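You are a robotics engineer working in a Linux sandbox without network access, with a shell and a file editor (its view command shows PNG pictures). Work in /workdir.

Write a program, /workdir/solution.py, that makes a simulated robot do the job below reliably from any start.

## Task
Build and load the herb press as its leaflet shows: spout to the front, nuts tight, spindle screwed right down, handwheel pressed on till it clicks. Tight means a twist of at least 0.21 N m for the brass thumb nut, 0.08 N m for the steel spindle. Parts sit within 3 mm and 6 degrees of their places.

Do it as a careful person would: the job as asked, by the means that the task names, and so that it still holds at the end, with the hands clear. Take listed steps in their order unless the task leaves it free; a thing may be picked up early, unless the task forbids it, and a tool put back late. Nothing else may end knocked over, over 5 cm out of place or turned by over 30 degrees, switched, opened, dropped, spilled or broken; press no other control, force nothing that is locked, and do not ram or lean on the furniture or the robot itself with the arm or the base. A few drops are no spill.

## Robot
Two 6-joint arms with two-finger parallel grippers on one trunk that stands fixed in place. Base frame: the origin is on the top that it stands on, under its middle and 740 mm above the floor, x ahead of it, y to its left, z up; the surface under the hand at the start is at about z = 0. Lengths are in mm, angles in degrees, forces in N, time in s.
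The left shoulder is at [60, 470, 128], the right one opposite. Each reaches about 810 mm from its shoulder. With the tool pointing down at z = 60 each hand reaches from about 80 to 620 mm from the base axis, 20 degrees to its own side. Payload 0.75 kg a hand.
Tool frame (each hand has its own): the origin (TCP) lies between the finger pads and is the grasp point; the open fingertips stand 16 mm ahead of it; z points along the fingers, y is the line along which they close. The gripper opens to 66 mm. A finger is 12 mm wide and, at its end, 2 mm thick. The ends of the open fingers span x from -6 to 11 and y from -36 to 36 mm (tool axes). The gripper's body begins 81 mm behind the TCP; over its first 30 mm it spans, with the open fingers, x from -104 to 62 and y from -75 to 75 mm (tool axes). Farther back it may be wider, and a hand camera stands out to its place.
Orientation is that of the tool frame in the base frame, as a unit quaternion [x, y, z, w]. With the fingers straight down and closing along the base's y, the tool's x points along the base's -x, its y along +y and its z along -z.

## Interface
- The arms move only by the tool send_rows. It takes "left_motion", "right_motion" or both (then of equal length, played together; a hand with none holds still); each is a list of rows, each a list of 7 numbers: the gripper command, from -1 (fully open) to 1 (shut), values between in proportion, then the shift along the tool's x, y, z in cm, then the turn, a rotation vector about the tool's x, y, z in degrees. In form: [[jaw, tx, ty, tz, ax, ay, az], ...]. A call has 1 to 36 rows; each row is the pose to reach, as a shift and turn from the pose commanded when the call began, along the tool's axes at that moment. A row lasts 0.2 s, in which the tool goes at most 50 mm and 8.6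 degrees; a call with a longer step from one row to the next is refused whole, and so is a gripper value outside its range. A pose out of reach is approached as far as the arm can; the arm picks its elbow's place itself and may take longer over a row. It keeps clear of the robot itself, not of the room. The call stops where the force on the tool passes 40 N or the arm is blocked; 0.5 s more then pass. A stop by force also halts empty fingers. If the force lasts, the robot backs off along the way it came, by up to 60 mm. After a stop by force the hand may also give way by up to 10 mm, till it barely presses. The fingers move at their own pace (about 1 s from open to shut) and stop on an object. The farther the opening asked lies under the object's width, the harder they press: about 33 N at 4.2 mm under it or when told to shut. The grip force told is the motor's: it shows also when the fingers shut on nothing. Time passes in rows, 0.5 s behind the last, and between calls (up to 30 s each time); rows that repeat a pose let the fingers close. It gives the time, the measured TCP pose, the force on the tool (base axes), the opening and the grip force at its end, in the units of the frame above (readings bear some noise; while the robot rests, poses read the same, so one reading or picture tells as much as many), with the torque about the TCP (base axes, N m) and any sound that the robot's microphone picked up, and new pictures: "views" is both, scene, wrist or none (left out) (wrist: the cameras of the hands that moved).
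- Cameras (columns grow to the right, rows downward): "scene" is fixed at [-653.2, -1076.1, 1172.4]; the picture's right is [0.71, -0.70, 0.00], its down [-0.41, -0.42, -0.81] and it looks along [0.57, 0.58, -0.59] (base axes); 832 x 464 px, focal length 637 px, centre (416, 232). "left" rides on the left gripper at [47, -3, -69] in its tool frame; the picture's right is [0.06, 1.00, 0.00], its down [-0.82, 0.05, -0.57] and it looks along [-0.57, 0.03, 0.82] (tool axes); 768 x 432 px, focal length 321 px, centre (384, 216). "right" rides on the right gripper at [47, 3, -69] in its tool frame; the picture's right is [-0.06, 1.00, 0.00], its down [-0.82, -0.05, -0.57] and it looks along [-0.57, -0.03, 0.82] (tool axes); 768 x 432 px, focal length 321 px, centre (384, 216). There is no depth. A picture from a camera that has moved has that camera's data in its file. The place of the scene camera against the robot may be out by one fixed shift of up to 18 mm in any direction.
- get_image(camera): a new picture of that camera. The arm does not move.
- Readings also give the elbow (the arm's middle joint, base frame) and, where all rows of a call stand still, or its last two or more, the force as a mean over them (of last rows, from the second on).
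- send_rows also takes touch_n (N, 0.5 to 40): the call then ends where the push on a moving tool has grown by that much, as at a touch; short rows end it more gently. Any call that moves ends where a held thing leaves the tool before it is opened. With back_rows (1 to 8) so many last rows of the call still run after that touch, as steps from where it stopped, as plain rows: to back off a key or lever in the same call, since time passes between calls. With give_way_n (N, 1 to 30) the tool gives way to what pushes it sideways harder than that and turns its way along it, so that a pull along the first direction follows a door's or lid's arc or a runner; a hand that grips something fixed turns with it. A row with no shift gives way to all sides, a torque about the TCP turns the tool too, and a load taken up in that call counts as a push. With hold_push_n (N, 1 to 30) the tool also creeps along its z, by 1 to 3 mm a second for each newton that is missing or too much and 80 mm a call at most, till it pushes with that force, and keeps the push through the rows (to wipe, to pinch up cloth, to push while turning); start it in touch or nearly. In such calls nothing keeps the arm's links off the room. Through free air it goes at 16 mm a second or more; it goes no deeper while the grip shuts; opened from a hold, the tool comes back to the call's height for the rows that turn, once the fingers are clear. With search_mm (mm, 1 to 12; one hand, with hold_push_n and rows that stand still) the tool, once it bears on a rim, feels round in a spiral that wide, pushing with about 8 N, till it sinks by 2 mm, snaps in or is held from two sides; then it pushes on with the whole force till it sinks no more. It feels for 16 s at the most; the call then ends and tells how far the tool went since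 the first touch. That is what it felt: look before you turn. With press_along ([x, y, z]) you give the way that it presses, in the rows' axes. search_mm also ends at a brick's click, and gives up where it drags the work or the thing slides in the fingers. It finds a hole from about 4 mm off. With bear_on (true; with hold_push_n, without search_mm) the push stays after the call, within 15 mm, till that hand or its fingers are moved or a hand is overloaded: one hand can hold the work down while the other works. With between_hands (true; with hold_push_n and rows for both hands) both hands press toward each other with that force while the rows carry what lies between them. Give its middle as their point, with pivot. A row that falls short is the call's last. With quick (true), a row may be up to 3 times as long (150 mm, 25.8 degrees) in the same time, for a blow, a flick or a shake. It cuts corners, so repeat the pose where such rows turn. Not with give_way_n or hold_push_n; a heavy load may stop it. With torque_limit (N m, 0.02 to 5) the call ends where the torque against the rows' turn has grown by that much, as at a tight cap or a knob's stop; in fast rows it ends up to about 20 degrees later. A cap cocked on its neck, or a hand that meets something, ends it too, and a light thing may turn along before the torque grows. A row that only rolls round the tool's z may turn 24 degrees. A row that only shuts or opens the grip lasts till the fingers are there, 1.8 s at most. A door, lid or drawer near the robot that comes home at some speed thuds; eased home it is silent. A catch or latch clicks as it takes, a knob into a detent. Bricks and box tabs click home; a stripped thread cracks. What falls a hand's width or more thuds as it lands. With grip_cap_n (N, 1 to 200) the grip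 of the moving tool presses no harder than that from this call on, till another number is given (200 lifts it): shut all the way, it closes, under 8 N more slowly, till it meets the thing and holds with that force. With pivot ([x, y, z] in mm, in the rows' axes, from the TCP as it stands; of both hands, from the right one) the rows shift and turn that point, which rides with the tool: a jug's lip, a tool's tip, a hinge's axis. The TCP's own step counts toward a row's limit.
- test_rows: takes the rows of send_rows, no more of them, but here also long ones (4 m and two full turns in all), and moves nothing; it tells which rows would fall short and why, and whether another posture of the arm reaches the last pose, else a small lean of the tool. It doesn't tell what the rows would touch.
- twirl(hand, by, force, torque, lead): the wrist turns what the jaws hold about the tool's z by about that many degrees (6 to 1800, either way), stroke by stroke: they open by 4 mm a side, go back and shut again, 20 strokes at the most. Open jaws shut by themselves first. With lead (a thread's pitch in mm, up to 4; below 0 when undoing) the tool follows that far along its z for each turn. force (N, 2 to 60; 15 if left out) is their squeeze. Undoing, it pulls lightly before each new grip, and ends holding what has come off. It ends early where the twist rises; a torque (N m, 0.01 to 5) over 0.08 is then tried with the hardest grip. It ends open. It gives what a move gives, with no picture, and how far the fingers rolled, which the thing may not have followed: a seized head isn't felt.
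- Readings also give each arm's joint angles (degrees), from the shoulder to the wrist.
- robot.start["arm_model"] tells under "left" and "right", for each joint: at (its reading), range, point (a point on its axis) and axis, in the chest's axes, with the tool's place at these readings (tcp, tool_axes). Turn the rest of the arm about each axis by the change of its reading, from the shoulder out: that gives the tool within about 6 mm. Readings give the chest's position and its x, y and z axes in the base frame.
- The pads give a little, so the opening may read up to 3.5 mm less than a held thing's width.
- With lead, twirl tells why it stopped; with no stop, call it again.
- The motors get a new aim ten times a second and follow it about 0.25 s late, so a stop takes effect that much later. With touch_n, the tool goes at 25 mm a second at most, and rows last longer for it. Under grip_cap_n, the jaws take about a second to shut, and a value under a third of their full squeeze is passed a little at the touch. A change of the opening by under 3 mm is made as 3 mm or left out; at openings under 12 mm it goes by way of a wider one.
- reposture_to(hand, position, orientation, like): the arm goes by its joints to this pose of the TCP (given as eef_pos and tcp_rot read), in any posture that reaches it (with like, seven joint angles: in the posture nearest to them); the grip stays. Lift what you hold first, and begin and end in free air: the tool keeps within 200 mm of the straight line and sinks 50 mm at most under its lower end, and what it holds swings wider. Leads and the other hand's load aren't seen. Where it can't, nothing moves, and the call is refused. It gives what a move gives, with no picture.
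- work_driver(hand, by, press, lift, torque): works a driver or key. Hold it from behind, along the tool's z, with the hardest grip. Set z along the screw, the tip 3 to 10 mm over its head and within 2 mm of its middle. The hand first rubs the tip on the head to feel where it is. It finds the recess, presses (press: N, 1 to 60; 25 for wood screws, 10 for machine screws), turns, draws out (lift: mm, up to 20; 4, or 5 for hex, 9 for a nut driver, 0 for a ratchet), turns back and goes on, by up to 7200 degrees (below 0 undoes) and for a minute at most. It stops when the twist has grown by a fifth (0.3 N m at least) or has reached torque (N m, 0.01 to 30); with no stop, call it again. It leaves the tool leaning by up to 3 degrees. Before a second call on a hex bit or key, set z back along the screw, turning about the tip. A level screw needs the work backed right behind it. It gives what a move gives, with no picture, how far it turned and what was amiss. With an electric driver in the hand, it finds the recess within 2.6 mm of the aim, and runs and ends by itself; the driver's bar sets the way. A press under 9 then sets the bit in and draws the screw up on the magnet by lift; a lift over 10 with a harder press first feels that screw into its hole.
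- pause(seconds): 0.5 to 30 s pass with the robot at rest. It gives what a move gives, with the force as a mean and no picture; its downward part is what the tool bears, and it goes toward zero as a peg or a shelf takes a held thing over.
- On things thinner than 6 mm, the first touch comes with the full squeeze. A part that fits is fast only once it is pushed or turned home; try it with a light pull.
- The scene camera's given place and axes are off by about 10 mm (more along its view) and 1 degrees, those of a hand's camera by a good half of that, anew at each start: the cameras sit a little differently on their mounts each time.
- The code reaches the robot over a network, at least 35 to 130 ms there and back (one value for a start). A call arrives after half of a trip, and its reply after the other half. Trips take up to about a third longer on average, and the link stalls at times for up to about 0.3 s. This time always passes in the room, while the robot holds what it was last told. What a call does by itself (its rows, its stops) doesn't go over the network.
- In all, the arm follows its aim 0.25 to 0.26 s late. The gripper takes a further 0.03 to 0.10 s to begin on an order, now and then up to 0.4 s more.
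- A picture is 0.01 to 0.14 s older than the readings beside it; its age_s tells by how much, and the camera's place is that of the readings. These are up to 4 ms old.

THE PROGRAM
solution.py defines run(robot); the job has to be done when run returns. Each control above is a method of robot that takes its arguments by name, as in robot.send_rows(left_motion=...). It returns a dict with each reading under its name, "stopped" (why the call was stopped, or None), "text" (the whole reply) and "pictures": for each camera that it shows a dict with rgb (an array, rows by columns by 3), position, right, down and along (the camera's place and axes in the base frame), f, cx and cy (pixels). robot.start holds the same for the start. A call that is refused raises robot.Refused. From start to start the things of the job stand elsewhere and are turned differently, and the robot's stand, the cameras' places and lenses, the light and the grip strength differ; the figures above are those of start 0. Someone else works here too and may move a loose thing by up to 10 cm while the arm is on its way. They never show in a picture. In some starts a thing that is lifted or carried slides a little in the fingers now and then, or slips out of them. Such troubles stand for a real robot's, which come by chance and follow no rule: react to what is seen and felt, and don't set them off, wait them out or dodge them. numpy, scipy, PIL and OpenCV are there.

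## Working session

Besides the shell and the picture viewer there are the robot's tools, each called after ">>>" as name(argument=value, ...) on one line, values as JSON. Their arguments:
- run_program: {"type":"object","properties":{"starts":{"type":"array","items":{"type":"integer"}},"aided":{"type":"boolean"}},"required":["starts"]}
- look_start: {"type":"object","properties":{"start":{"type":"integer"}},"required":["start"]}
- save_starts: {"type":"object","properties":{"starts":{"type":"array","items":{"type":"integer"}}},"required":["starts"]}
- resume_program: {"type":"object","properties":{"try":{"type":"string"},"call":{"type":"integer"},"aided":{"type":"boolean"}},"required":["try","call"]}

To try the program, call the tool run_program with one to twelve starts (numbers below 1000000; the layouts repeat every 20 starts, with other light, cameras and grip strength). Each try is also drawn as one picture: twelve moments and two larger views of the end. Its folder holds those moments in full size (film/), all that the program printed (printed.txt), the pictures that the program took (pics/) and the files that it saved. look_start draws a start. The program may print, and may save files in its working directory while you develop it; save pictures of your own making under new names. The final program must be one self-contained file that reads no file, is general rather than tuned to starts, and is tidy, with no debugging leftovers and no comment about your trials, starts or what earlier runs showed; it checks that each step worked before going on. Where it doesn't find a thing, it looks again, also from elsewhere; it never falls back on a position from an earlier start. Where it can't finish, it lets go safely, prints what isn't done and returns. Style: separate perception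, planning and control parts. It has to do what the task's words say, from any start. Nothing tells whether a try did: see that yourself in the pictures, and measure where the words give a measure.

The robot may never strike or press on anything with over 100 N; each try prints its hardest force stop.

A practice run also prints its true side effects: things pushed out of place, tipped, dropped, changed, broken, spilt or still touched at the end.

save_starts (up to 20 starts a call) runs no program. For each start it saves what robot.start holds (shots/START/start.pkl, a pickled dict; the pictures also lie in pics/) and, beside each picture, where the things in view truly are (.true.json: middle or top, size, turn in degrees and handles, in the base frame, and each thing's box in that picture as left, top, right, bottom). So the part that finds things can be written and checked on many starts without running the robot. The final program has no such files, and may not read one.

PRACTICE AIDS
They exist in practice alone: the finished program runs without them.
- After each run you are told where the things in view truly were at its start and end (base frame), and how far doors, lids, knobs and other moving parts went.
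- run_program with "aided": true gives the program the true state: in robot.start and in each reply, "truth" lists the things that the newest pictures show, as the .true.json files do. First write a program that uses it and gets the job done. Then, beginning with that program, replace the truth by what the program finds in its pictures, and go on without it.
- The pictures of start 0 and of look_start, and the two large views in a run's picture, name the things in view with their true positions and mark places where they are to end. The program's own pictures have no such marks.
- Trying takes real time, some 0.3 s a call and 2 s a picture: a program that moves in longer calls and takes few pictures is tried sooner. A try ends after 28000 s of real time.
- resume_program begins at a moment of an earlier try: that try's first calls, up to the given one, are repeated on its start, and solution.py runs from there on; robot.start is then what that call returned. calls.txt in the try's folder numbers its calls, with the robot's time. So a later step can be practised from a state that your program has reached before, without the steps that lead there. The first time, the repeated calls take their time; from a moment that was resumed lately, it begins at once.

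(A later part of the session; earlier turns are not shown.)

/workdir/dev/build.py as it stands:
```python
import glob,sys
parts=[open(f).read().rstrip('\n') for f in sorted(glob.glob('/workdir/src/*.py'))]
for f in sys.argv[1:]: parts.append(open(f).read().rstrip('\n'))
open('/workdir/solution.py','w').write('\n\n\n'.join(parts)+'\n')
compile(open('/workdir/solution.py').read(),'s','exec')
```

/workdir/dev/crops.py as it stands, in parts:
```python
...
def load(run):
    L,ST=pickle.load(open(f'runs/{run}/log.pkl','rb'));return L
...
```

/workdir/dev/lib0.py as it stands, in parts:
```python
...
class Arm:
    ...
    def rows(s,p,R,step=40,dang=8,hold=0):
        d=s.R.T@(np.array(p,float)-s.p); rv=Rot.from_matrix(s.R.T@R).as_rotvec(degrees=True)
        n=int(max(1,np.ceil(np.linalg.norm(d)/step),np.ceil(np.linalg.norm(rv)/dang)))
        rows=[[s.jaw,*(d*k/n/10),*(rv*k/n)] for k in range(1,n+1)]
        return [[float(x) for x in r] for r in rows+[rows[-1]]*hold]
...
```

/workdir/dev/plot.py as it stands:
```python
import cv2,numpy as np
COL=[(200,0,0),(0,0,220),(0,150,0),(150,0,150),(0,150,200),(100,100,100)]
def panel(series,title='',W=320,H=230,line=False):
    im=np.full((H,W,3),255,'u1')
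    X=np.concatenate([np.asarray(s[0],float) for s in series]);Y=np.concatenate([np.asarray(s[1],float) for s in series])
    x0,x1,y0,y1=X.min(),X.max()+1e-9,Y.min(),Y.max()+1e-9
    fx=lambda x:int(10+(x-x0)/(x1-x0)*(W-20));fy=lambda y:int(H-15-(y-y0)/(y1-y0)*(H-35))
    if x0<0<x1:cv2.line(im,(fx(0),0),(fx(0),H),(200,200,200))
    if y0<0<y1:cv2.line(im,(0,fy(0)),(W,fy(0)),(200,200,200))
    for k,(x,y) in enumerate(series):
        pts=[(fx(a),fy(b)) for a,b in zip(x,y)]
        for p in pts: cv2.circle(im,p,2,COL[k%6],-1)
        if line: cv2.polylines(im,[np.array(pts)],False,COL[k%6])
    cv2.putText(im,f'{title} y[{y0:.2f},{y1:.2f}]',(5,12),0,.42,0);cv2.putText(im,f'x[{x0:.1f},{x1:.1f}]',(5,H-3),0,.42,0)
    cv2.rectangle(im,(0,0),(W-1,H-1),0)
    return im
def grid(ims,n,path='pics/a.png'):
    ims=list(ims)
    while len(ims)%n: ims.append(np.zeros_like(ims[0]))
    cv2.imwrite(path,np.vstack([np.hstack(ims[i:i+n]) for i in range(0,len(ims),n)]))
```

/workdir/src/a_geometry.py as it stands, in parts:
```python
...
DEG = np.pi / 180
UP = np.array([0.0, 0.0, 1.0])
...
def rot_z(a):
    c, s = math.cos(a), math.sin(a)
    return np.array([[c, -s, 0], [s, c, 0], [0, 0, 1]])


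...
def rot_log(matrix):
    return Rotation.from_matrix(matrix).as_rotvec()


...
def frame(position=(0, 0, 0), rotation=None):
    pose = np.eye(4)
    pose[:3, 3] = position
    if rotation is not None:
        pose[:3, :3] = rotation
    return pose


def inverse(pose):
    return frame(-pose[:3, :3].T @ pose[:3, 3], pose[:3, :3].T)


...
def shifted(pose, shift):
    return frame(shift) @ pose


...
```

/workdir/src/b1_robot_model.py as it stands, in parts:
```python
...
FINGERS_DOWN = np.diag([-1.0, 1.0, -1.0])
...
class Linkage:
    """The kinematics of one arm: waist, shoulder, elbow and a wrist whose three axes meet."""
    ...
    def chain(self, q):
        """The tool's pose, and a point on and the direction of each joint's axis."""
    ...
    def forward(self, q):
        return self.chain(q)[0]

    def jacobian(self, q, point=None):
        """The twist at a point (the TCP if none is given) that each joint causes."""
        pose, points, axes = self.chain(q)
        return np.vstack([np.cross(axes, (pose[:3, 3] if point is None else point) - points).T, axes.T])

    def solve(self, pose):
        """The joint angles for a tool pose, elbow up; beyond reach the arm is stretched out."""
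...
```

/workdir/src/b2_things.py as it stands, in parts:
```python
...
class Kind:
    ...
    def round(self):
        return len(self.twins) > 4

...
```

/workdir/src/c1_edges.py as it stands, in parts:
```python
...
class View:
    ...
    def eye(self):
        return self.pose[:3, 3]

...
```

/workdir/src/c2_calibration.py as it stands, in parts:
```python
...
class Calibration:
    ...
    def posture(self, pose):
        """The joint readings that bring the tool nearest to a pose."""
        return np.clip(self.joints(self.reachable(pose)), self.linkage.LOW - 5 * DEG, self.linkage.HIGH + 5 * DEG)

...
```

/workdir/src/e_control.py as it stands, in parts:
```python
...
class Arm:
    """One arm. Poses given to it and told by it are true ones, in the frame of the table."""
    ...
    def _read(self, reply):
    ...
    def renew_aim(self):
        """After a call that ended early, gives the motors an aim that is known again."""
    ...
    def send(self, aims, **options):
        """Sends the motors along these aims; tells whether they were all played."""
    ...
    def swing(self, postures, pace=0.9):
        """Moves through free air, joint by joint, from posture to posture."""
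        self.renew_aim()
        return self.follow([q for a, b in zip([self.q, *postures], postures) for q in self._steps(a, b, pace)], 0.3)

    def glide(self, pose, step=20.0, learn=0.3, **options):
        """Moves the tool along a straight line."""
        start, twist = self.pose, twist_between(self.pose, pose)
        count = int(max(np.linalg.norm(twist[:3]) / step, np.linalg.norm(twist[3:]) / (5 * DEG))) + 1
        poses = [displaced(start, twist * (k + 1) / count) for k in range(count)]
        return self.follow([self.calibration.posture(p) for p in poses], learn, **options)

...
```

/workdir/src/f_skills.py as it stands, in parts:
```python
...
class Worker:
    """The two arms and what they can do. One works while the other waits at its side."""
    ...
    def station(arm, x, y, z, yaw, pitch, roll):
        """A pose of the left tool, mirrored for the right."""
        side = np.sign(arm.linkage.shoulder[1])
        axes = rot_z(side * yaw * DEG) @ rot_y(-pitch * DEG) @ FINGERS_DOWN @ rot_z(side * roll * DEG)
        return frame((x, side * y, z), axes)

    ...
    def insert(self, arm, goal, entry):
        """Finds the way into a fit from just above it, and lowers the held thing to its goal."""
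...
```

```bash
cd /workdir && sed -n '16,$p' runs/011_start2/trace.txt | grep -v "base False" | cut -c1-170 | tail -75; echo; tail -8 runs/011_start1/trace.txt | cut -c1-170; echo; grep -A22 "==== .*herb" runs/011_start15/trace.txt | cut -c1-170
```

```text
     locate cylinder 0.47/280 [-3.1 0.7 21.5][1.3 1.3 -0.0] err[-0.4 0.4 -1.5] true[-2 1 53] tilt 0
==== #130 t=None herb bag
#130 t=None PICK herb bag right 16 True [116.2 -208.0 0.0][0.0 0.0 0.0]
     locate herb bag 0.78/114 [116.3 -208.7 -0.5][-0.1 -0.1 -0.0] err[-0.8 0.3 -0.5] true[117 -209 10] tilt 0
  #135 align True off [0.1 0.1 0.0 0.1 0.3 -0.4] h6.2 [37 26 90 1 47 6]
     locate herb bag 0.76/114 [116.3 -208.5 -0.2][-0.4 -0.4 0.0] err[-0.8 0.5 -0.2] true[117 -209 10] tilt 0
  #136 align True off [0.2 -0.0 0.0 -0.1 0.6 -0.4] h5.8 [37 26 90 1 47 6]
  #138 align True off [-0.2 -0.2 0.0 0.0 0.0 0.2] h3.1 
  #140 dip to 12.8 short -1.3 xy [-1.8 -1.4] F [-0.8, -0.8, 0.6]
  #141 gripped gap 41.8 [-2.6 0.0 -0.6 0.0 -0.2 0.0]
     hold True 0.66/98 0.70/106 [-2.9 -0.2 -0.5 0.0 -3.2 -0.0] [115.5 -209.8 25.8][-2.6 -1.8 30.2]  err[-1.0 -0.1 -0.2] true[116 -210 36] tilt 1
  #145 pic39 base True 0.66/133 [0.7 -0.5 0.4 0.1 -0.1 -0.1]
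     hold True 0.53/99 0.59/108 [-3.2 -0.1 0.3 0.2 -9.4 -0.2] [-6.5 2.8 109.8][-4.7 -4.6 45.3]  err[-0.3 -1.0 -0.3] true[-7 3 120] tilt 3
  #148 align True off [-0.0 -0.6 0.0 -0.2 0.1 -0.1] h2.1 [60 53 28 2 93 12]
  #149 pic40 base True 0.74/111 [-0.7 -0.7 0.1 0.0 -0.0 -0.0]
     hold True 0.43/112 0.65/126 [0.5 -0.2 -4.2 0.0 -23.2 -0.3] [-5.4 -2.0 88.2][-9.8 -9.9 45.0]  err[-5.1 -5.8 2.9] true[-2 2 95] tilt 10
  #151 align True off [-0.0 -0.1 0.0 12.6 -6.9 -0.8] h9.8 
  #153 dip to 77.0 short 0.4 xy [-1.4 0.6] F [-0.4, -0.2, 12.4]
  #161 dip to 76.5 short 0.6 xy [-1.3 0.6] F [-0.2, -0.6, 13.8]
  #164 pic41 base True 0.70/223 [-0.2 0.2 -0.1 0.0 0.0 0.0]
     locate herb bag 0.55/27 None
==== #164 t=None divider
#164 t=None PICK divider left 0 True [-19.8 190.6 22.0][0.0 0.0 0.0]
  #168 pic42 base True 0.51/188 [0.3 -0.2 0.2 -0.0 -0.0 0.0]
     locate divider 0.78/129 [-19.9 191.2 23.2][-0.1 0.1 -0.0] err[-0.9 0.2 1.2] true[-19 191 25] tilt 0
  #169 align True off [-0.2 0.1 0.0 0.3 -0.1 -0.3] h5.0 [-41 10 114 3 57 5]
  #170 pic43 base True 0.52/163 [-0.1 -0.3 0.3 -0.0 -0.0 -0.0]
     locate divider 0.76/128 [-19.9 191.3 23.2][-0.1 0.2 -0.0] err[-0.9 0.3 1.2] true[-19 191 25] tilt 0
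  #170 align True off [-0.3 -0.2 -0.0 0.4 -0.0 -0.3] h5.3 [-41 10 114 3 57 5]
  #173 align True off [0.1 0.1 -0.0 -0.0 0.1 0.1] h3.4 
  #174 dip to 29.0 short -0.7 xy [-0.0 0.2] F [-0.9, 0.8, 1.6]
  #175 gripped gap 42.8 [-0.2 0.0 -0.7 0.0 0.0 0.0]
  #177 pic44 base True 0.58/96 [-0.0 -0.1 0.1 -0.0 -0.0 -0.0]
     hold True 0.62/113 0.67/109 [-0.7 -0.1 -0.4 0.1 -3.1 0.1] [-17.7 191.3 52.1][-2.5 2.5 -44.9]  err[-0.8 0.4 1.1] true[-17 191 54] tilt 0
  #179 pic45 base True 0.65/197 [-0.0 0.2 -0.1 0.0 -0.0 0.0]
     hold True 0.45/111 0.52/108 [-1.4 -0.0 1.1 0.5 -7.5 0.5] [-3.4 0.7 110.8][-3.1 3.9 -45.8]  err[-0.6 -0.1 -1.2] true[-3 1 115] tilt 3
  #180 align True off [-0.5 -0.1 -0.0 -0.1 -0.2 -0.0] h6.6 [-56 40 52 2 95 -10]
  #181 pic46 base True 0.67/177 [0.0 -0.0 -0.0 -0.0 -0.0 0.0]
     hold True 0.57/110 0.60/113 [-1.0 -0.1 0.7 0.4 -5.3 0.4] [-2.2 1.6 89.1][0.9 -0.9 -44.9]  err[-0.2 0.6 -0.9] true[-2 1 93] tilt 7
  #188 align True off [0.3 0.0 0.0 -0.3 0.3 0.1] h3.7 
  #189 dip to 82.2 short -0.3 xy [1.4 -0.5] F [-0.3, 1.5, 1.3]
  #192 pic47 base True 0.67/198 [0.0 0.1 -0.0 0.0 -0.0 0.0]
     locate divider 0.13/45 None
==== #192 t=None herb bag
#192 t=None PICK herb bag right 16 True [48.5 -337.6 0.0][0.0 0.0 0.0]
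     locate herb bag 0.78/114 [48.8 -339.0 -0.3][-0.2 -0.0 0.0] err[-0.2 -0.0 -0.3] true[49 -339 10] tilt 0
  #197 align True off [-0.8 0.5 0.0 0.1 0.1 0.1] h4.5 [26 6 122 5 35 -8]
     locate herb bag 0.76/114 [48.8 -339.1 -0.1][-0.5 -0.2 -0.0] err[-0.3 -0.1 -0.1] true[49 -339 10] tilt 0
  #198 align True off [-0.6 0.6 0.0 -0.1 0.4 0.1] h4.2 [26 6 122 5 35 -8]
  #204 align False off [-0.1 0.2 0.0 0.3 -0.1 0.0] h3.5 
  #205 dip to 12.9 short -0.7 xy [-0.1 0.9] F [-0.9, 0.5, 0.6]
  #206 gripped gap 41.8 [0.2 0.0 -0.9 0.0 0.3 0.0]
     hold True 0.72/103 0.77/106 [0.0 -0.0 -0.5 0.2 -2.6 -0.3] [50.6 -340.3 29.0][-3.3 -1.2 29.7]  err[0.0 -0.5 0.0] true[50 -340 39] tilt 1
  #210 pic51 base True 0.72/125 [-0.1 -0.0 0.0 0.0 -0.0 0.0]
     hold True 0.65/102 0.68/106 [0.1 -0.0 -0.6 0.1 -2.3 -0.2] [-2.6 2.8 106.3][0.4 0.4 45.1]  err[-0.5 -0.1 0.3] true[-2 3 116] tilt 4
  #213 align True off [0.5 0.2 0.0 0.1 -0.0 0.0] h3.7 [61 43 47 -0 77 14]
  #214 pic52 base True 0.70/96 [-0.2 0.0 -0.0 0.0 0.0 0.0]
     hold True 0.60/107 0.49/107 [0.1 0.0 -0.5 0.2 -3.1 -0.4] [-1.3 2.6 85.7][-0.9 -0.9 45.1]  err[-0.4 -0.6 0.6] true[-1 3 95] tilt 3
  #216 align True off [0.3 -0.1 0.0 0.3 -0.6 -0.2] h9.1 
  #218 dip to 77.0 short -1.2 xy [1.3 -0.4] F [-1.4, -3.7, 1.4]
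  #218 dip to 76.5 short -0.7 xy [1.3 -0.4] F [-1.4, -3.7, 1.4]
  #221 pic53 base True 0.71/177 [0.1 0.1 -0.0 0.0 -0.0 0.0]
     locate herb bag 0.49/48 None
==== #221 t=None ram
#221 t=None PICK ram right 16 True [111.5 -108.2 0.0][0.0 0.0 0.0]
  #224 pic54 base True 0.49/134 [-0.5 0.3 0.3 0.0 0.0 -0.0]
     locate ram 0.61/159 [111.3 -109.2 -0.7][0.0 -0.1 -0.0] err[-0.7 -0.2 -0.7] true[112 -109 15] tilt 0
  #226 align True off [0.3 0.1 0.0 0.2 0.3 -0.1] h3.2 [44 38 69 4 57 -4]
     locate ram 0.57/154 [111.3 -109.2 -1.0][0.0 -0.1 -0.0] err[-0.7 -0.3 -1.0] true[112 -109 15] tilt 0
  #227 align True off [0.3 0.2 0.0 0.1 0.3 -0.1] h3.5 [44 38 69 4 57 -4]
  #229 align True off [-0.0 -0.1 0.0 0.3 0.0 0.1] h2.2 
  #232 dip to 19.1 short -0.6 xy [-0.4 -0.5] F [0.5, 0.1, 1.4]
  #233 gripped gap 16.9 [-0.7 0.0 -0.5 0.0 0.3 0.0]
   #234 send_rows {} STOP right joints allow a turn about the tool's z of: [180.0, -170.0] | stopped in row 4 (right hand): the held thing left the tool; the commanded po
end 234 289.7 307 42

     hold True 0.54/411 0.54/410 [-1.1 0.1 -1.0 -0.4 0.0 -0.0] [-2.8 -0.3 23.2][-0.3 -0.2 -45.2]  err[0.2 -0.3 0.2] true[-3 0 28] tilt 0
  #106 align True off [-0.2 0.2 0.0 -0.1 0.0 0.2] h4.8 
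  #109 dip to 18.0 short -0.1 xy [-0.5 1.1] F [-2.3, 5.1, 1.1]
  #112 pic29 base True 0.66/217 [0.1 0.0 0.0 -0.0 -0.0 -0.0]
     locate sieve 0.59/378 [-2.1 0.7 17.6][-0.5 0.5 -45.0] err[-0.1 -0.3 -0.4] true[-2 1 23] tilt 0
==== #112 t=None cylinder
#112 t=None PICK cylinder right 0 True [-244.1 23.5 0.0][0.0 0.0 0.0]
end 115 166.7 197 37

==== #121 t=None herb bag
#121 t=None PICK herb bag right 0 True [109.5 -171.1 0.0][0.0 0.0 0.0]
  #124 pic36 base True 0.48/87 [0.7 1.6 1.1 0.2 -0.1 -0.1]
     locate herb bag 0.74/118 [110.0 -170.2 -0.8][-0.1 -0.0 0.0] err[0.0 1.7 -0.8] true[110 -172 10] tilt 0
  #125 align True off [0.1 -0.8 0.0 0.1 0.3 -0.3] h5.1 [30 29 84 4 67 -2]
  #126 pic37 base False 0.38/56 [0.0 0.0 0.0 0.0 0.0 0.0]
     locate herb bag 0.73/116 [110.0 -169.8 -0.7][-0.2 -0.1 0.0] err[0.0 2.2 -0.7] true[110 -172 10] tilt 0
  #128 align True off [-0.6 -0.2 0.0 -0.1 0.3 0.3] h3.5 [30 29 84 4 67 -2]
  #134 align False off [1.4 0.4 0.0 -0.0 -0.7 0.1] h7.2 
  #136 dip to 11.3 short -1.3 xy [0.7 -0.2] F [-1.5, -0.8, 0.6]
  #137 gripped gap 42.1 [0.5 0.0 -1.3 0.0 0.3 0.0]
  #139 pic38 base False 0.42/68 [0.0 0.0 0.0 0.0 0.0 0.0]
     hold True 0.68/115 0.69/114 [-0.2 -0.1 -1.7 0.1 -2.4 0.0] [112.0 -169.8 26.1][-2.7 -1.0 30.2]  err[0.5 2.1 -0.9] true[111 -172 37] tilt 0
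  #141 pic39 base True 0.71/111 [0.3 -0.0 -0.1 0.0 -0.1 -0.0]
     hold True 0.50/116 0.45/114 [0.2 -0.2 -2.0 0.3 -1.4 0.1] [-2.2 1.1 108.1][0.7 0.3 45.3]  err[-0.1 0.2 0.1] true[-2 1 118] tilt 3
  #142 align True off [-0.1 -0.8 0.0 -0.0 0.0 0.1] h4.6 [54 34 63 4 85 6]
  #143 pic40 base True 0.72/110 [-0.1 0.1 -0.0 0.0 0.0 0.0]
     hold True 0.36/115 0.53/100 [4.3 1.1 -6.9 0.3 -10.4 0.5] [-4.3 -2.9 91.6][-6.6 -6.7 44.6]  err[-4.5 -3.1 4.4] true[-1 -1 97] tilt 2
  #145 align True off [-0.2 0.1 0.0 -0.1 -0.1 0.1] h4.0 
  #149 dip to 77.0 short 6.5 xy [1.3 1.1] F [0.2, 0.1, 14.9]
  #151 align True off [0.2 -0.3 0.0 -0.3 0.1 -0.2] h5.4 [53 45 45 5 101 6]
  #152 pic41 base True 0.67/133 [0.0 -0.2 -0.1 -0.0 0.0 -0.0]
     hold True 0.51/98 0.54/99 [5.7 1.2 -8.2 0.4 -10.4 0.6] [-0.9 -1.7 88.7][-0.3 -0.1 44.8]  err[-4.9 -3.7 6.7] true[4 2 92] tilt 10
```

```bash
cd /workdir && cat > /tmp/a.py <<'E'
import sys;sys.path.insert(0,'/workdir/dev')
from core import *
A=pickle.load(open('runs/011_start2/aims.pkl','rb'))
for n,side,(a0,q0),aims,q,ok in A:
    if 133<=n<=141 or 180<=n<=190 or 196<=n<=205: print(n,side[0],len(aims),'daim',(aims[-1]-a0)/DEG,'dq',(q-q0)/DEG,'lead',(aims[-1]-q)/DEG)
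A=pickle.load(open('runs/011_start1/aims.pkl','rb'))
n,side,(a0,q0),aims,q,ok=A[-1];print(q0/DEG,aims[-1]/DEG,q/DEG,len(aims))
E
python3 /tmp/a.py; tail -2 runs/011_start1/calls.txt | cut -c1-600; grep -n "234" runs/011_start2/trace.txt | head -1; tail -2 runs/011_start2/calls.txt | cut -c1-300
```

```text
133 r 12 daim [ 31.81  52.72 -20.96   0.78 -47.68  -0.46] dq [ 32.07  53.13 -20.51   0.49 -47.42  -0.1 ] lead [-0.18 -0.49 -0.85  0.25 -0.21 -0.11]
135 r 4 daim [-0.34  1.57  3.19 -0.11 -4.79  0.76] dq [-0.44  1.49  2.13  0.3  -4.47  0.5 ] lead [-0.08 -0.4   0.21 -0.16 -0.53  0.16]
137 r 3 daim [ 0.19  1.06  1.22 -0.38 -2.58 -0.34] dq [ 0.02  1.07  1.21 -0.45 -2.59  0.08] lead [ 0.08 -0.42  0.22 -0.1  -0.52 -0.26]
138 r 1 daim [ 0.    0.    0.    0.4   0.   -0.23] dq [ 0.    0.03  0.3   0.24 -0.3  -0.47] lead [ 0.08 -0.45 -0.08  0.07 -0.22 -0.02]
139 r 2 daim [0.   0.31 0.   0.   0.   0.  ] dq [-0.01  0.06  0.25  0.09 -0.43 -0.02] lead [ 0.09 -0.2  -0.34 -0.02  0.21 -0.  ]
140 r 1 daim [-0.    0.18  0.    0.    0.    0.  ] dq [-0.01  0.19  0.16 -0.    0.32 -0.  ] lead [ 0.1  -0.21 -0.49 -0.01 -0.11 -0.  ]
141 r 2 daim [0. 0. 0. 0. 0. 0.] dq [-0.02  0.03 -0.01  0.21  0.   -0.  ] lead [ 0.12 -0.24 -0.49 -0.23 -0.12  0.  ]
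180 l 5 daim [ 0.4   5.92 -4.65 -0.43  3.48 -0.53] dq [ 0.31  4.51 -3.47 -0.28  3.03 -0.5 ] lead [ 0.17  0.11 -1.56 -0.2   0.57 -0.1 ]
182 l 1 daim [ 0.   -2.72  3.39  0.5  -2.65  0.  ] dq [-0.03 -0.06  1.42  0.34 -1.5  -0.02] lead [ 0.2  -2.55  0.42 -0.04 -0.58 -0.09]
183 l 1 daim [ 0.   -0.14  0.   -0.21  0.    0.  ] dq [ 0.1  -0.42  0.46 -0.09 -0.41  0.1 ] lead [ 0.1  -2.27 -0.04 -0.16 -0.17 -0.18]
184 l 1 daim [ 0.   -0.32  0.   -0.23  0.    0.  ] dq [-0.02 -0.28  0.12 -0.19 -0.2  -0.18] lead [ 0.12 -2.31 -0.16 -0.2   0.03 -0.  ]
185 l 1 daim [0.   0.   0.   0.   0.   0.28] dq [ 0.02 -0.48  0.55 -0.09 -0.37 -0.01] lead [ 0.1  -1.82 -0.71 -0.11  0.4   0.29]
186 l 1 daim [ 0.    0.    0.    0.   -0.98  0.15] dq [-0.   -0.02 -0.04 -0.02 -0.23  0.58] lead [ 0.11 -1.8  -0.67 -0.09 -0.35 -0.13]
187 l 1 daim [ 0.    0.    1.1   0.    0.   -0.31] dq [ 0.01 -0.03  0.8  -0.1  -0.39 -0.1 ] lead [ 0.1  -1.78 -0.36  0.01  0.05 -0.34]
188 l 1 daim [ 0.   -0.88  0.    0.16 -0.66 -0.13] dq [ 0.1  -0.33  0.1  -0.01 -0.38 -0.19] lead [ 0.   -2.32 -0.46  0.18 -0.24 -0.28]
189 l 3 daim [0.   2.39 0.   0.   0.   0.  ] dq [-0.01  0.41  0.01  0.19 -0.29 -0.19] lead [ 0.01 -0.34 -0.47 -0.02  0.05 -0.09]
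190 l 2 daim [0. 0. 0. 0. 0. 0.] dq [ 0.04  0.13 -0.11  0.14  0.08  0.01] lead [-0.03 -0.47 -0.36 -0.16 -0.03 -0.1 ]
197 r 4 daim [-0.18  2.33  2.5   0.22 -5.81 -0.5 ] dq [-0.    2.11  2.74  0.52 -5.83 -0.79] lead [-0.12 -0.04 -0.02 -0.08 -0.37 -0.05]
199 r 3 daim [-0.02  1.58  1.13 -0.3  -2.99  0.3 ] dq [-0.26  1.6   1.02  0.1  -2.71 -0.21] lead [ 0.11 -0.06  0.09 -0.48 -0.65  0.47]
200 r 1 daim [ 0.    0.    0.    1.    0.05 -1.09] dq [ 0.07  0.07  0.12  0.6  -0.39 -0.98] lead [ 0.05 -0.12 -0.03 -0.09 -0.21  0.36]
201 r 1 daim [ 0.    0.    0.   -0.56  0.    0.54] dq [-0.03 -0.02  0.17 -0.21 -0.1   0.61] lead [ 0.08 -0.1  -0.2  -0.44 -0.11  0.29]
202 r 1 daim [ 0.    0.    0.    0.   -0.34  0.  ] dq [ 0.    0.21 -0.   -0.11 -0.02 -0.01] lead [ 0.07 -0.31 -0.2  -0.33 -0.44  0.3 ]
203 r 1 daim [ 0.   -1.51  0.    0.   -0.11  0.  ] dq [ 0.05 -0.28  0.01 -0.69 -0.27  0.59] lead [ 0.03 -1.54 -0.21  0.36 -0.28 -0.29]
204 r 1 daim [0.   0.   0.   0.16 0.   0.15] dq [ 0.01 -0.03 -0.01  0.67  0.08 -0.43] lead [ 0.01 -1.51 -0.2  -0.16 -0.36  0.29]
205 r 3 daim [0.   1.89 0.   0.   0.   0.  ] dq [ 0.06  0.64  0.02  0.11 -0.2  -0.17] lead [-0.04 -0.26 -0.21 -0.27 -0.16  0.45]
[  5.55 -26.3  106.82  -1.66 100.77   6.02] [84.74 30.9  67.46 -1.29 82.16 -5.49] [76.64 25.64 72.37 -1.23 84.01 -4.41] 19
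114 162.7 s send_rows
115 166.7 s send_rows
162:   #234 send_rows {} STOP right joints allow a turn about the tool's z of: [180.0, -170.0] | stopped in row 4 (right hand): the held thing left the tool; the commanded pose is now the measured one
233 288.2 s send_rows
234 289.7 s send_rows
```

```bash
cd /workdir && cat > /tmp/a.py <<'E'
import sys;sys.path.insert(0,'/workdir/dev')
from core import *
A=[a for s in(1,2,15) for a in pickle.load(open(f'runs/011_start{s}/aims.pkl','rb'))]
R=[]
for n,side,(a0,q0),aims,q,ok in A:
    if ok: R.append(np.r_[(aims[-1]-a0)/DEG,(q-q0)/DEG,(a0-q0)/DEG,(aims[-1]-q)/DEG,len(aims),q/DEG])
R=np.array(R);da,dq,l0,l1=R[:,:6],R[:,6:12],R[:,12:18],R[:,18:24];ch=np.abs(da)>1e-4
def st(name,m):
    o=[]
    for j in range(6):
        k=m&~ch[:,j];o.append(f'{np.sqrt((dq[k,j]**2).mean()):.2f}/{np.abs(dq[k,j]).max():.2f}({k.sum()})' if k.any() else '-')
    print(name,*o)
st('none',~ch.any(1));st('shoulder only',ch[:,1]&(ch.sum(1)==1));st('wrist only',~ch[:,:3].any(1)&ch.any(1));st('elbow no sh',ch[:,2]&~ch[:,1])
ims=[]
for j in range(6):
    k=~ch[:,j]&ch.any(1);ims.append(panel([(l0[k,j],l1[k,j])],f'j{j} still: lead before/after',W=260,H=230))
for j in range(6):
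    k=ch[:,j];ims.append(panel([(np.clip(dq[k&(np.abs(da[:,j])<3),j],-3,3),l1[k&(np.abs(da[:,j])<3),j]),(np.clip(dq[k&(np.abs(da[:,j])>=3),j],-3,3),l1[k&(np.abs(da[:,j])>=3),j])],f'j{j} dq/lead',W=260,H=230))
grid(ims,6)
E
python3 /tmp/a.py
```

```text
none 0.12/0.46(38) 0.26/0.68(38) 0.28/0.88(38) 0.12/0.39(38) 0.20/0.64(38) 0.19/0.70(38)
shoulder only 0.04/0.22(96) - 0.27/1.05(96) 0.11/0.43(96) 0.23/0.62(96) 0.14/0.52(96)
wrist only 0.04/0.24(86) 0.10/0.48(86) 0.17/0.55(86) 0.10/0.28(26) 0.19/0.54(39) 0.13/0.30(28)
elbow no sh 0.04/0.11(36) 0.19/0.65(39) - 0.12/0.42(21) 0.26/0.72(37) 0.04/0.12(20)
```

View /workdir/pics/a.png

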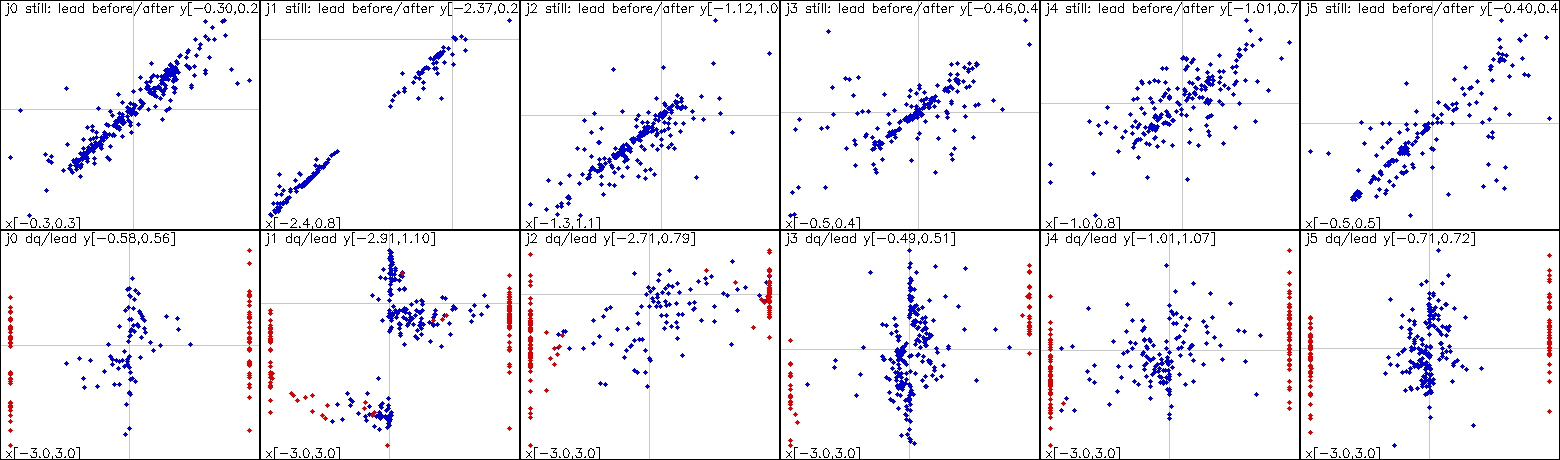

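```bash
cd /workdir && cat > dev/x_creep.py <<'E'
def run(robot):
    np.set_printoptions(precision=2,suppress=True,linewidth=200)
    a=Arm(robot,'left');f=open('t.txt','w')
    T=frame((350,50,110),rot_z(-45*DEG)@FINGERS_DOWN)
    a.swing([a.calibration.posture(shifted(T,60*UP))]);a.glide(T)
    def show(t,q0): print(t,(a.q-q0)/DEG,'lead',(a.aim-a.q)/DEG,file=f)
    def watch():
        for k in range(2):
            q=a.q;a._read(robot.pause(seconds=.5 if k==0 else 2));show('   pause',q)
        for k in range(3):
            q=a.q;a.send([a.aim]*(1 if k<2 else 8));show('   zero ',q)
    watch()
    for d,n in (([0,0,0,0,0,.8],1),([0,0,1.2,0,0,0],1),([0,.6,0,0,0,0],3),([0,.6,0,0,0,0],15),([0,0,0,0,-1,0],1)):
        q=a.q;a.send(list(np.linspace(a.aim,a.aim+np.array(d)*DEG,n+1)[1:]));show(f'{d} {n}',q);watch()
    f.close()
E
python3 dev/build.py dev/x_creep.py
```

```text
(no output)
```

>>> run_program(starts=[2], aided=true)

```text
start 2: the program ran to its end; ended at 55 s after 38 calls; force stops 0; side effects: none; picture: runs/012_start2/film.png
truly, at the start (base frame, mm): drip pan middle [250.0, -125.0, 10.0], turned 26.0 degrees; brass sieve middle [329.0, 321.0, 27.0], turned -89.0 degrees; perforated cylinder middle [463.0, 43.0, 30.0], turned -40.0 degrees; herb bag middle [467.0, -159.0, 10.0], turned -123.0 degrees; white divider middle [331.0, 241.0, 25.0], turned -89.0 degrees; herb bag middle [399.0, -289.0, 10.0], turned 134.0 degrees; steel ram middle [462.0, -59.0, 15.0], turned -113.0 degrees; black pillar middle [466.0, 324.0, 59.0], turned -89.0 degrees; black pillar middle [467.0, 267.0, 59.0], turned -89.0 degrees; blue crossbeam middle [186.0, 44.0, 9.0], turned 166.0 degrees; brass thumb nut middle [401.0, 330.0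, 18.0], turned -89.0 degrees; brass thumb nut middle [402.0, 280.0, 18.0], turned -89.0 degrees; steel spindle middle [411.0, 226.0, 47.0], turned -89.0 degrees; red handwheel middle [214.0, 151.0, 9.0], turned 165.0 degrees; wooden parts board middle [392.0, 277.0, 20.0], turned -89.0 degrees; green sprayer middle [280.0, -405.0, 46.0], turned -59.0 degrees
truly, at the end (base frame, mm): drip pan middle [250.0, -125.0, 10.0], turned 26.0 degrees; brass sieve middle [329.0, 321.0, 27.0], turned -89.0 degrees; perforated cylinder middle [463.0, 43.0, 30.0], turned -40.0 degrees; herb bag middle [467.0, -159.0, 10.0], turned -123.0 degrees; white divider middle [331.0, 241.0, 25.0], turned -89.0 degrees; herb bag middle [399.0, -289.0, 10.0], turned 134.0 degrees; steel ram middle [462.0, -59.0, 15.0], turned -113.0 degrees; black pillar middle [466.0, 324.0, 59.0], turned -89.0 degrees; black pillar middle [467.0, 267.0, 59.0], turned -89.0 degrees; blue crossbeam middle [186.0, 44.0, 9.0], turned 166.0 degrees; brass thumb nut middle [401.0, 330.0, 18.0], turned -89.0 degrees; brass thumb nut middle [402.0, 280.0, 18.0], turned -89.0 degrees; steel spindle middle [411.0, 226.0, 47.0], turned -89.0 degrees; red handwheel middle [214.0, 151.0, 9.0], turned 165.0 degrees; wooden parts board middle [392.0, 277.0, 20.0], turned -89.0 degrees; press leaflet middle [629.0, 53.0, 133.0], turned -93.0 degrees
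```

```bash
cd /workdir && cat runs/012_start2/t.txt
```

```text
   pause [-0.02  0.01  0.06  0.02 -0.05 -0.  ] lead [-0.25 -0.5   0.02 -0.1  -0.42 -0.48]
   pause [-0.01  0.06  0.05 -0.02 -0.02 -0.  ] lead [-0.24 -0.56 -0.03 -0.08 -0.4  -0.47]
   zero  [ 0.    0.02  0.01 -0.   -0.01  0.  ] lead [-0.24 -0.58 -0.04 -0.08 -0.39 -0.47]
   zero  [-0.    0.01  0.02 -0.    0.01 -0.  ] lead [-0.24 -0.59 -0.06 -0.08 -0.4  -0.47]
   zero  [-0.02  0.04  0.07  0.03 -0.05  0.02] lead [-0.22 -0.62 -0.13 -0.11 -0.35 -0.49]
[0, 0, 0, 0, 0, 0.8] 1 [ 0.   -0.02  0.43 -0.03 -0.55  0.19] lead [-0.22 -0.6  -0.55 -0.08  0.19  0.12]
   pause [-0.01  0.01  0.01  0.03  0.01  0.02] lead [-0.22 -0.61 -0.56 -0.11  0.18  0.09]
   pause [-0.01 -0.    0.06 -0.   -0.04 -0.  ] lead [-0.21 -0.61 -0.62 -0.11  0.22  0.09]
   zero  [-0.01  0.01  0.01 -0.    0.   -0.  ] lead [-0.2  -0.61 -0.63 -0.1   0.22  0.1 ]
   zero  [0.   0.01 0.03 0.   0.01 0.  ] lead [-0.2  -0.62 -0.66 -0.11  0.21  0.1 ]
   zero  [-0.01  0.03 -0.01 -0.    0.02 -0.  ] lead [-0.2  -0.66 -0.65 -0.1   0.2   0.1 ]
[0, 0, 1.2, 0, 0, 0] 1 [-0.01 -0.04  0.99 -0.02 -0.2   0.19] lead [-0.18 -0.62 -0.44 -0.08  0.4  -0.09]
   pause [-0.02  0.01  0.03  0.02 -0.01  0.02] lead [-0.17 -0.63 -0.48 -0.1   0.4  -0.11]
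   pause [0.01 0.02 0.04 0.01 0.01 0.  ] lead [-0.17 -0.65 -0.52 -0.11  0.4  -0.11]
   zero  [-0.01  0.01  0.01 -0.    0.   -0.  ] lead [-0.17 -0.66 -0.52 -0.11  0.4  -0.11]
   zero  [ 0.01  0.01  0.01  0.   -0.    0.  ] lead [-0.17 -0.67 -0.54 -0.11  0.4  -0.11]
   zero  [-0.02 -0.01  0.07  0.01 -0.01 -0.  ] lead [-0.15 -0.66 -0.6  -0.12  0.41 -0.11]
[0, 0.6, 0, 0, 0, 0] 3 [-0.02  0.25 -0.03 -0.09  0.32 -0.  ] lead [-0.13 -0.31 -0.58 -0.02  0.08 -0.1 ]
   pause [-0.01  0.01 -0.01 -0.   -0.01 -0.  ] lead [-0.13 -0.33 -0.57 -0.02  0.09 -0.1 ]
   pause [-0.01  0.06 -0.02 -0.01 -0.   -0.  ] lead [-0.11 -0.38 -0.55 -0.02  0.09 -0.1 ]
   zero  [0. 0. 0. 0. 0. 0.] lead [-0.11 -0.38 -0.55 -0.02  0.09 -0.1 ]
   zero  [ 0.02  0.01 -0.01 -0.07 -0.01  0.01] lead [-0.13 -0.4  -0.55  0.05  0.11 -0.11]
   zero  [-0.    0.04 -0.01 -0.02 -0.01  0.  ] lead [-0.13 -0.43 -0.54  0.07  0.11 -0.11]
[0, 0.6, 0, 0, 0, 0] 15 [-0.01  0.26  0.01  0.08 -0.08 -0.11] lead [-0.13 -0.09 -0.55 -0.01  0.19 -0.  ]
   pause [-0.01 -0.01  0.05 -0.   -0.04 -0.  ] lead [-0.12 -0.08 -0.6  -0.01  0.23  0.  ]
   pause [-0.01  0.04  0.05 -0.01  0.02  0.02] lead [-0.11 -0.12 -0.65  0.    0.21 -0.02]
   zero  [-0.    0.02  0.    0.   -0.01  0.  ] lead [-0.11 -0.14 -0.66  0.    0.22 -0.02]
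   zero  [-0.01  0.02 -0.02 -0.    0.02 -0.  ] lead [-0.1  -0.16 -0.64  0.    0.2  -0.02]
   zero  [-0.    0.03  0.01  0.   -0.01  0.  ] lead [-0.1  -0.19 -0.65  0.    0.21 -0.02]
[0, 0, 0, 0, -1, 0] 1 [ 0.04  0.05  0.03 -0.17 -0.59 -0.01] lead [-0.14 -0.24 -0.68  0.17 -0.2  -0.01]
   pause [ 0.    0.04 -0.04  0.    0.    0.  ] lead [-0.14 -0.28 -0.64  0.17 -0.2  -0.01]
   pause [-0.    0.02 -0.02 -0.   -0.03 -0.  ] lead [-0.14 -0.3  -0.62  0.17 -0.17 -0.01]
   zero  [-0.01  0.04 -0.05 -0.    0.02 -0.  ] lead [-0.13 -0.34 -0.57  0.17 -0.19 -0.01]
   zero  [ 0.01  0.   -0.01  0.   -0.01  0.  ] lead [-0.14 -0.34 -0.56  0.17 -0.19 -0.01]
   zero  [-0.01  0.04 -0.03 -0.    0.   -0.  ] lead [-0.13 -0.39 -0.53  0.17 -0.19 -0.01]
```

```bash
cd /workdir && cat > dev/sag.py <<'E'
from core import *
A=[]
for r in sys.argv[1:]:
    for p in glob.glob(f'runs/{r}*/aims.pkl'):
        txt=open(p.replace('aims.pkl','trace.txt')).read()
        import re
        held={};cur=None;name=None;ev=[]
        for l in txt.split('\n'):
            m=re.match(r'#(\d+) t=\S+ PICK (.*?) (left|right)',l)
            if m: ev.append((int(m[1]),None));name=m[2]
            m=re.match(r'\s+#(\d+) gripped',l)
            if m: ev.append((int(m[1]),name))
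        for a in pickle.load(open(p,'rb')):
            h=[e[1] for e in ev if e[0]<a[0]];A.append((*a,h[-1] if h else None,p))
L=Linkage((0,0,0));rows=[]
for n,side,(a0,q0),aims,q,ok,held,p in A:
    if not ok: continue
    T,pts,ax=L.chain(q);lev=lambda j,P:np.cross(P-pts[j],-UP)@ax[j]/300;dirl=lambda j,d:np.cross(d,-UP)@ax[j]
    F=[[lev(j,pts[2]) if j<2 else 0,lev(j,pts[3]),dirl(j,T[:3,2]),dirl(j,T[:3,0]),lev(j,T[:3,3])] for j in range(6)]
    rows.append((F,(aims[-1]-q)/DEG,(q-q0)/DEG,(aims[-1]-a0)/DEG,held,len(aims),(aims[-1]-aims[-3])/DEG if len(aims)>2 else (aims[-1]-a0)/DEG))
F,Y,DQ,DA=(np.array([r[i] for r in rows]) for i in range(4));H=np.array([r[4] is not None for r in rows]);LA=np.array([r[6] for r in rows])
for j in range(6):
  for nm,k in(('big',(np.abs(DQ[:,j])>1.5)&(np.abs(LA[:,j])>.05)),('small',(np.abs(DQ[:,j])<1.5)&(np.abs(DQ[:,j])>.15)&(np.abs(DA[:,j])>1e-3)),('shaken',(np.abs(DQ[:,j])>.15)&(np.abs(DA[:,j])<1e-3))):
    if k.sum()<15: continue
    s=np.sign(LA[k,j] if nm=='big' else DQ[k,j]);X=np.c_[F[k,j,:4],F[k,j,4]*H[k],s,s*F[k,j,4]*(j in(1,2))];y=Y[k,j];w=np.ones(len(y))
    for it in range(5):
        c=np.linalg.solve((X.T*w)@X+.02*np.eye(7),(X.T*w)@y);r=y-X@c;w=1/(1+(r/.3)**2)
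    print(j,nm,k.sum(),c,'mad',round(np.median(abs(r))*1.48,2))
E
python3 dev/sag.py 011
```

```text
0 big 70 [0.   0.   0.   0.   0.   0.08 0.  ] mad 0.24
0 small 35 [0.   0.   0.   0.   0.   0.11 0.  ] mad 0.08
1 big 126 [-0.25 -0.61 -0.44 -0.04  0.01  0.02  0.51] mad 0.19
1 small 107 [ 1.14 -1.27 -0.46 -0.03  0.02  0.92  0.01] mad 0.19
1 shaken 39 [-0.61 -0.42 -0.79 -0.12 -0.09 -0.08  0.48] mad 0.18
2 big 149 [ 0.   -0.49  0.72  0.01 -0.15 -0.48  0.96] mad 0.27
2 small 64 [ 0.   -0.4   0.9  -0.14 -0.16  0.55 -0.33] mad 0.25
2 shaken 82 [ 0.   -0.27  0.74 -0.01  0.02  0.16 -0.35] mad 0.31
3 big 47 [ 0.    0.   -0.44  0.02  0.91  0.17  0.  ] mad 0.12
3 small 126 [ 0.    0.    0.59  0.05 -1.01  0.07  0.  ] mad 0.13
3 shaken 35 [ 0.    0.   -0.21  0.03 -0.01 -0.07  0.  ] mad 0.12
4 big 126 [ 0.    0.   -0.76  0.01 -0.13  0.22  0.  ] mad 0.29
4 small 88 [ 0.    0.   -0.22  0.03 -0.61  0.11  0.  ] mad 0.21
4 shaken 95 [ 0.    0.   -0.43  0.04 -0.63 -0.11  0.  ] mad 0.27
5 big 77 [0.   0.   0.   0.43 0.   0.12 0.  ] mad 0.21
5 small 99 [ 0.    0.    0.   -0.31 -0.    0.07  0.  ] mad 0.17
5 shaken 35 [ 0.    0.    0.    1.26 -0.   -0.05  0.  ] mad 0.17
```

```bash
cd /workdir && cat > dev/x_creep.py <<'E'
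def run(robot):
    np.set_printoptions(precision=2,suppress=True,linewidth=200)
    a=Arm(robot,'left');f=open('t.txt','w');rng=np.random.default_rng(0)
    T=frame((330,70,190),rot_z(-45*DEG)@FINGERS_DOWN)
    a.swing([a.calibration.posture(shifted(T,30*UP))]);a.glide(T);c=a.aim.copy()
    F=np.array([.2,0,.5,.3,.5,.35])*DEG
    for name,seq,m in (('none',[0],1),('d1',[2,-1.6,1.3,-1,.75,-.5,.25,0],1),('d2',[1.2,-1.1,1,-.9,.8,-.7,.6,-.5,.4,-.3,.2,-.1,0],1),('d3',[1.2,-.8,.4,0],1),('d4',[.6,-.6,.5,-.4,.2,0],1),
         ('roll',[1,-1,1,-1,.5,-.3,0],np.array([0,0,0,0,0,4])),('pitch',[1.5,-1.3,1.1,-.9,.7,-.5,.3,0],np.array([0,0,0,1,1,1]))):
        Q=[];D=[]
        for k in range(8):
            a.send([c+rng.normal(size=6)*DEG*[.5,0,1,1,1,1]-np.array([0,2,0,0,0,0])*DEG])
            a.send([c]+[c+s*F*m for s in seq]);q=a.q;Q.append(q)
            a.send([c+np.array([0,x,0,0,0,0])*DEG for x in(.3,.6,.9)]);D.append(a.q-q)
        Q=np.array(Q);D=np.array(D);J=a.linkage.jacobian(c)[:2].copy();J[:,1]=0
        print(name,'lead',(c-Q.mean(0))/DEG,'sd',Q.std(0)/DEG,'xy',(Q@J.T).std(0),'drift',np.sqrt((D**2).mean(0))/DEG,np.sqrt(((D@J.T)**2).mean(0)),file=f)
    f.close()
E
python3 dev/build.py dev/x_creep.py
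```

```text
(no output)
```

>>> run_program(starts=[2], aided=true)

```text
start 2: the program ran to its end; ended at 231 s after 171 calls; force stops 0; side effects: none; picture: runs/013_start2/film.png
truly, at the start (base frame, mm): drip pan middle [250.0, -125.0, 10.0], turned 26.0 degrees; brass sieve middle [329.0, 321.0, 27.0], turned -89.0 degrees; perforated cylinder middle [463.0, 43.0, 30.0], turned -40.0 degrees; herb bag middle [467.0, -159.0, 10.0], turned -123.0 degrees; white divider middle [331.0, 241.0, 25.0], turned -89.0 degrees; herb bag middle [399.0, -289.0, 10.0], turned 134.0 degrees; steel ram middle [462.0, -59.0, 15.0], turned -113.0 degrees; black pillar middle [466.0, 324.0, 59.0], turned -89.0 degrees; black pillar middle [467.0, 267.0, 59.0], turned -89.0 degrees; blue crossbeam middle [186.0, 44.0, 9.0], turned 166.0 degrees; brass thumb nut middle [401.0, 330.0, 18.0], turned -89.0 degrees; brass thumb nut middle [402.0, 280.0, 18.0], turned -89.0 degrees; steel spindle middle [411.0, 226.0, 47.0], turned -89.0 degrees; red handwheel middle [214.0, 151.0, 9.0], turned 165.0 degrees; wooden parts board middle [392.0, 277.0, 20.0], turned -89.0 degrees; green sprayer middle [280.0, -405.0, 46.0], turned -59.0 degrees
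truly, at the end (base frame, mm): drip pan middle [250.0, -125.0, 10.0], turned 26.0 degrees; brass sieve middle [329.0, 321.0, 27.0], turned -89.0 degrees; perforated cylinder middle [463.0, 43.0, 30.0], turned -40.0 degrees; herb bag middle [467.0, -159.0, 10.0], turned -123.0 degrees; white divider middle [331.0, 241.0, 25.0], turned -89.0 degrees; herb bag middle [399.0, -289.0, 10.0], turned 134.0 degrees; steel ram middle [462.0, -59.0, 15.0], turned -113.0 degrees; black pillar middle [466.0, 324.0, 59.0], turned -89.0 degrees; black pillar middle [467.0, 267.0, 59.0], turned -89.0 degrees; blue crossbeam middle [186.0, 44.0, 9.0], turned 166.0 degrees; brass thumb nut middle [401.0, 330.0, 18.0], turned -89.0 degrees; brass thumb nut middle [402.0, 280.0, 18.0], turned -89.0 degrees; steel spindle middle [411.0, 226.0, 47.0], turned -89.0 degrees; red handwheel middle [214.0, 151.0, 9.0], turned 165.0 degrees; wooden parts board middle [392.0, 277.0, 20.0], turned -89.0 degrees; press leaflet middle [629.0, 53.0, 133.0], turned -93.0 degrees
```

```bash
cd /workdir && cat runs/013_start2/t.txt
```

```text
none lead [-0.07 -0.29 -0.41  0.05  0.13 -0.11] sd [0.21 0.2  0.35 0.12 0.29 0.23] xy [1.31 1.31] drift [0.11 0.95 0.24 0.08 0.21 0.16] [0.79 0.95]
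d1 lead [-0.   -0.53 -0.51 -0.01  0.13  0.04] sd [0.06 0.09 0.14 0.1  0.18 0.07] xy [0.46 0.45] drift [0.02 0.74 0.16 0.15 0.26 0.01] [0.49 0.69]
d2 lead [ 0.   -0.68 -0.22  0.06 -0.09 -0.03] sd [0.05 0.08 0.18 0.07 0.18 0.11] xy [0.48 0.46] drift [0.02 0.54 0.12 0.1  0.25 0.11] [0.46 0.56]
d3 lead [ 0.02 -0.67 -0.15  0.07 -0.12 -0.04] sd [0.09 0.19 0.32 0.07 0.15 0.13] xy [0.71 0.8 ] drift [0.01 0.63 0.12 0.1  0.18 0.04] [0.45 0.59]
d4 lead [ 0.07 -0.81  0.09  0.13 -0.05  0.07] sd [0.07 0.09 0.25 0.07 0.15 0.06] xy [0.54 0.61] drift [0.02 0.66 0.12 0.1  0.11 0.04] [0.42 0.25]
roll lead [ 0.11 -0.85  0.2   0.13 -0.17  0.2 ] sd [0.1  0.09 0.26 0.07 0.12 0.09] xy [0.39 1.09] drift [0.02 0.55 0.14 0.08 0.22 0.13] [0.31 0.68]
pitch lead [ 0.1  -0.94  0.28  0.16 -0.29  0.13] sd [0.11 0.06 0.11 0.1  0.18 0.09] xy [0.6  0.88] drift [0.03 0.59 0.16 0.1  0.39 0.04] [0.68 0.94]
```

```bash
cd /workdir && cat > /tmp/a.py <<'E'
import sys;sys.path.insert(0,'/workdir/dev')
from core import *
for s in (2,15):
    A=pickle.load(open(f'runs/011_start{s}/aims.pkl','rb'))
    for side in('left','right'):
        B=[a for a in A if a[1]==side and a[5]];L=np.array([(a[3][-1]-a[4])/DEG for a in B])
        print(s,side,len(B),*[np.median(L[i:i+20],0)[[0,2,3,4,5]].round(1) for i in range(0,len(L),20)])
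E
python3 /tmp/a.py
```

```text
2 left 102 [ 0.1 -0.4  0.  -0.1 -0. ] [ 0.1  0.  -0.1 -0.2  0. ] [-0.  -0.3 -0.  -0.  -0.2] [-0.1 -0.3  0.1 -0.1 -0.2] [ 0.1 -0.3 -0.1  0.  -0.1] [ 0.2 -0.4 -0.1  0.2 -0. ]
2 right 71 [ 0.1 -0.5 -0.  -0.1  0. ] [-0.2 -0.2 -0.1 -0.2 -0.3] [ 0.  -0.1 -0.1 -0.4  0.2] [ 0.1 -0.2 -0.1 -0.2  0.1]
15 left 35 [ 0.1  0.1 -0.1 -0.3  0.1] [-0.1 -0.2  0.  -0.  -0. ]
15 right 186 [-0.1 -0.5  0.1  0.  -0. ] [-0.  -0.5  0.1  0.2 -0. ] [ 0.1 -0.4 -0.   0.1 -0.1] [-0.1 -0.4 -0.   0.1  0. ] [-0.  -0.4 -0.   0.1 -0.1] [-0.1 -0.4  0.  -0.1 -0.1] [ 0.1 -0.3  0.2  0.   0.1] [-0.1 -0.8 -0.1  0.3  0.1] [-0.  -0.5  0.1  0.1 -0. ] [ 0.1  0.1  0.1 -0.2 -0.3]
```

```bash
cd /workdir && cat > dev/x_t.py <<'E'
def run(robot):
    np.set_printoptions(precision=1,suppress=True,linewidth=200)
    f=open('t.txt','w');a=Arm(robot,'right');b=Arm(robot,'left')
    b.swing([b.calibration.posture(Worker.station(b,*Worker.REST))])
    a.swing([np.array([5.55,-26.3,106.82,-1.66,100.77,6.02])*DEG])
    a.swing([np.array([84.74,30.9,67.46,-1.29,82.16,-5.49])*DEG]);print(a.reply['text'],a.q/DEG,file=f)
    a.swing([a.calibration.posture(frame((260,-60,200),rot_z(60*DEG)@FINGERS_DOWN))]);a.renew_aim()
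    def test(P):
        s=inverse(a.linkage.forward(a.aim))@P
        r=robot.test_rows(right_motion=[[-1,*(s[:3,3]/10).tolist(),*(rot_log(s[:3,:3])/DEG).tolist()]]);return r
    print(test(frame((106,23,120),rot_z(80*DEG)@FINGERS_DOWN)),file=f)
    for z in (10,60,130):
      for yaw in (0,45,90,135,180):
        o=''
        for y in(-100,0,60,140):
            for x in(60,80,100,120,140,160,180):
                t=test(frame((x,y,z),rot_z(yaw*DEG)@FINGERS_DOWN))['text'];o+='.' if 'short' not in t.split('\n')[0].replace('no row','') and 'itself' not in t else 'X' if 'itself' in t else 'o'
            o+=' '
        print(z,yaw,o,file=f)
    f.close()
E
python3 dev/build.py dev/x_t.py
```

```text
(no output)
```

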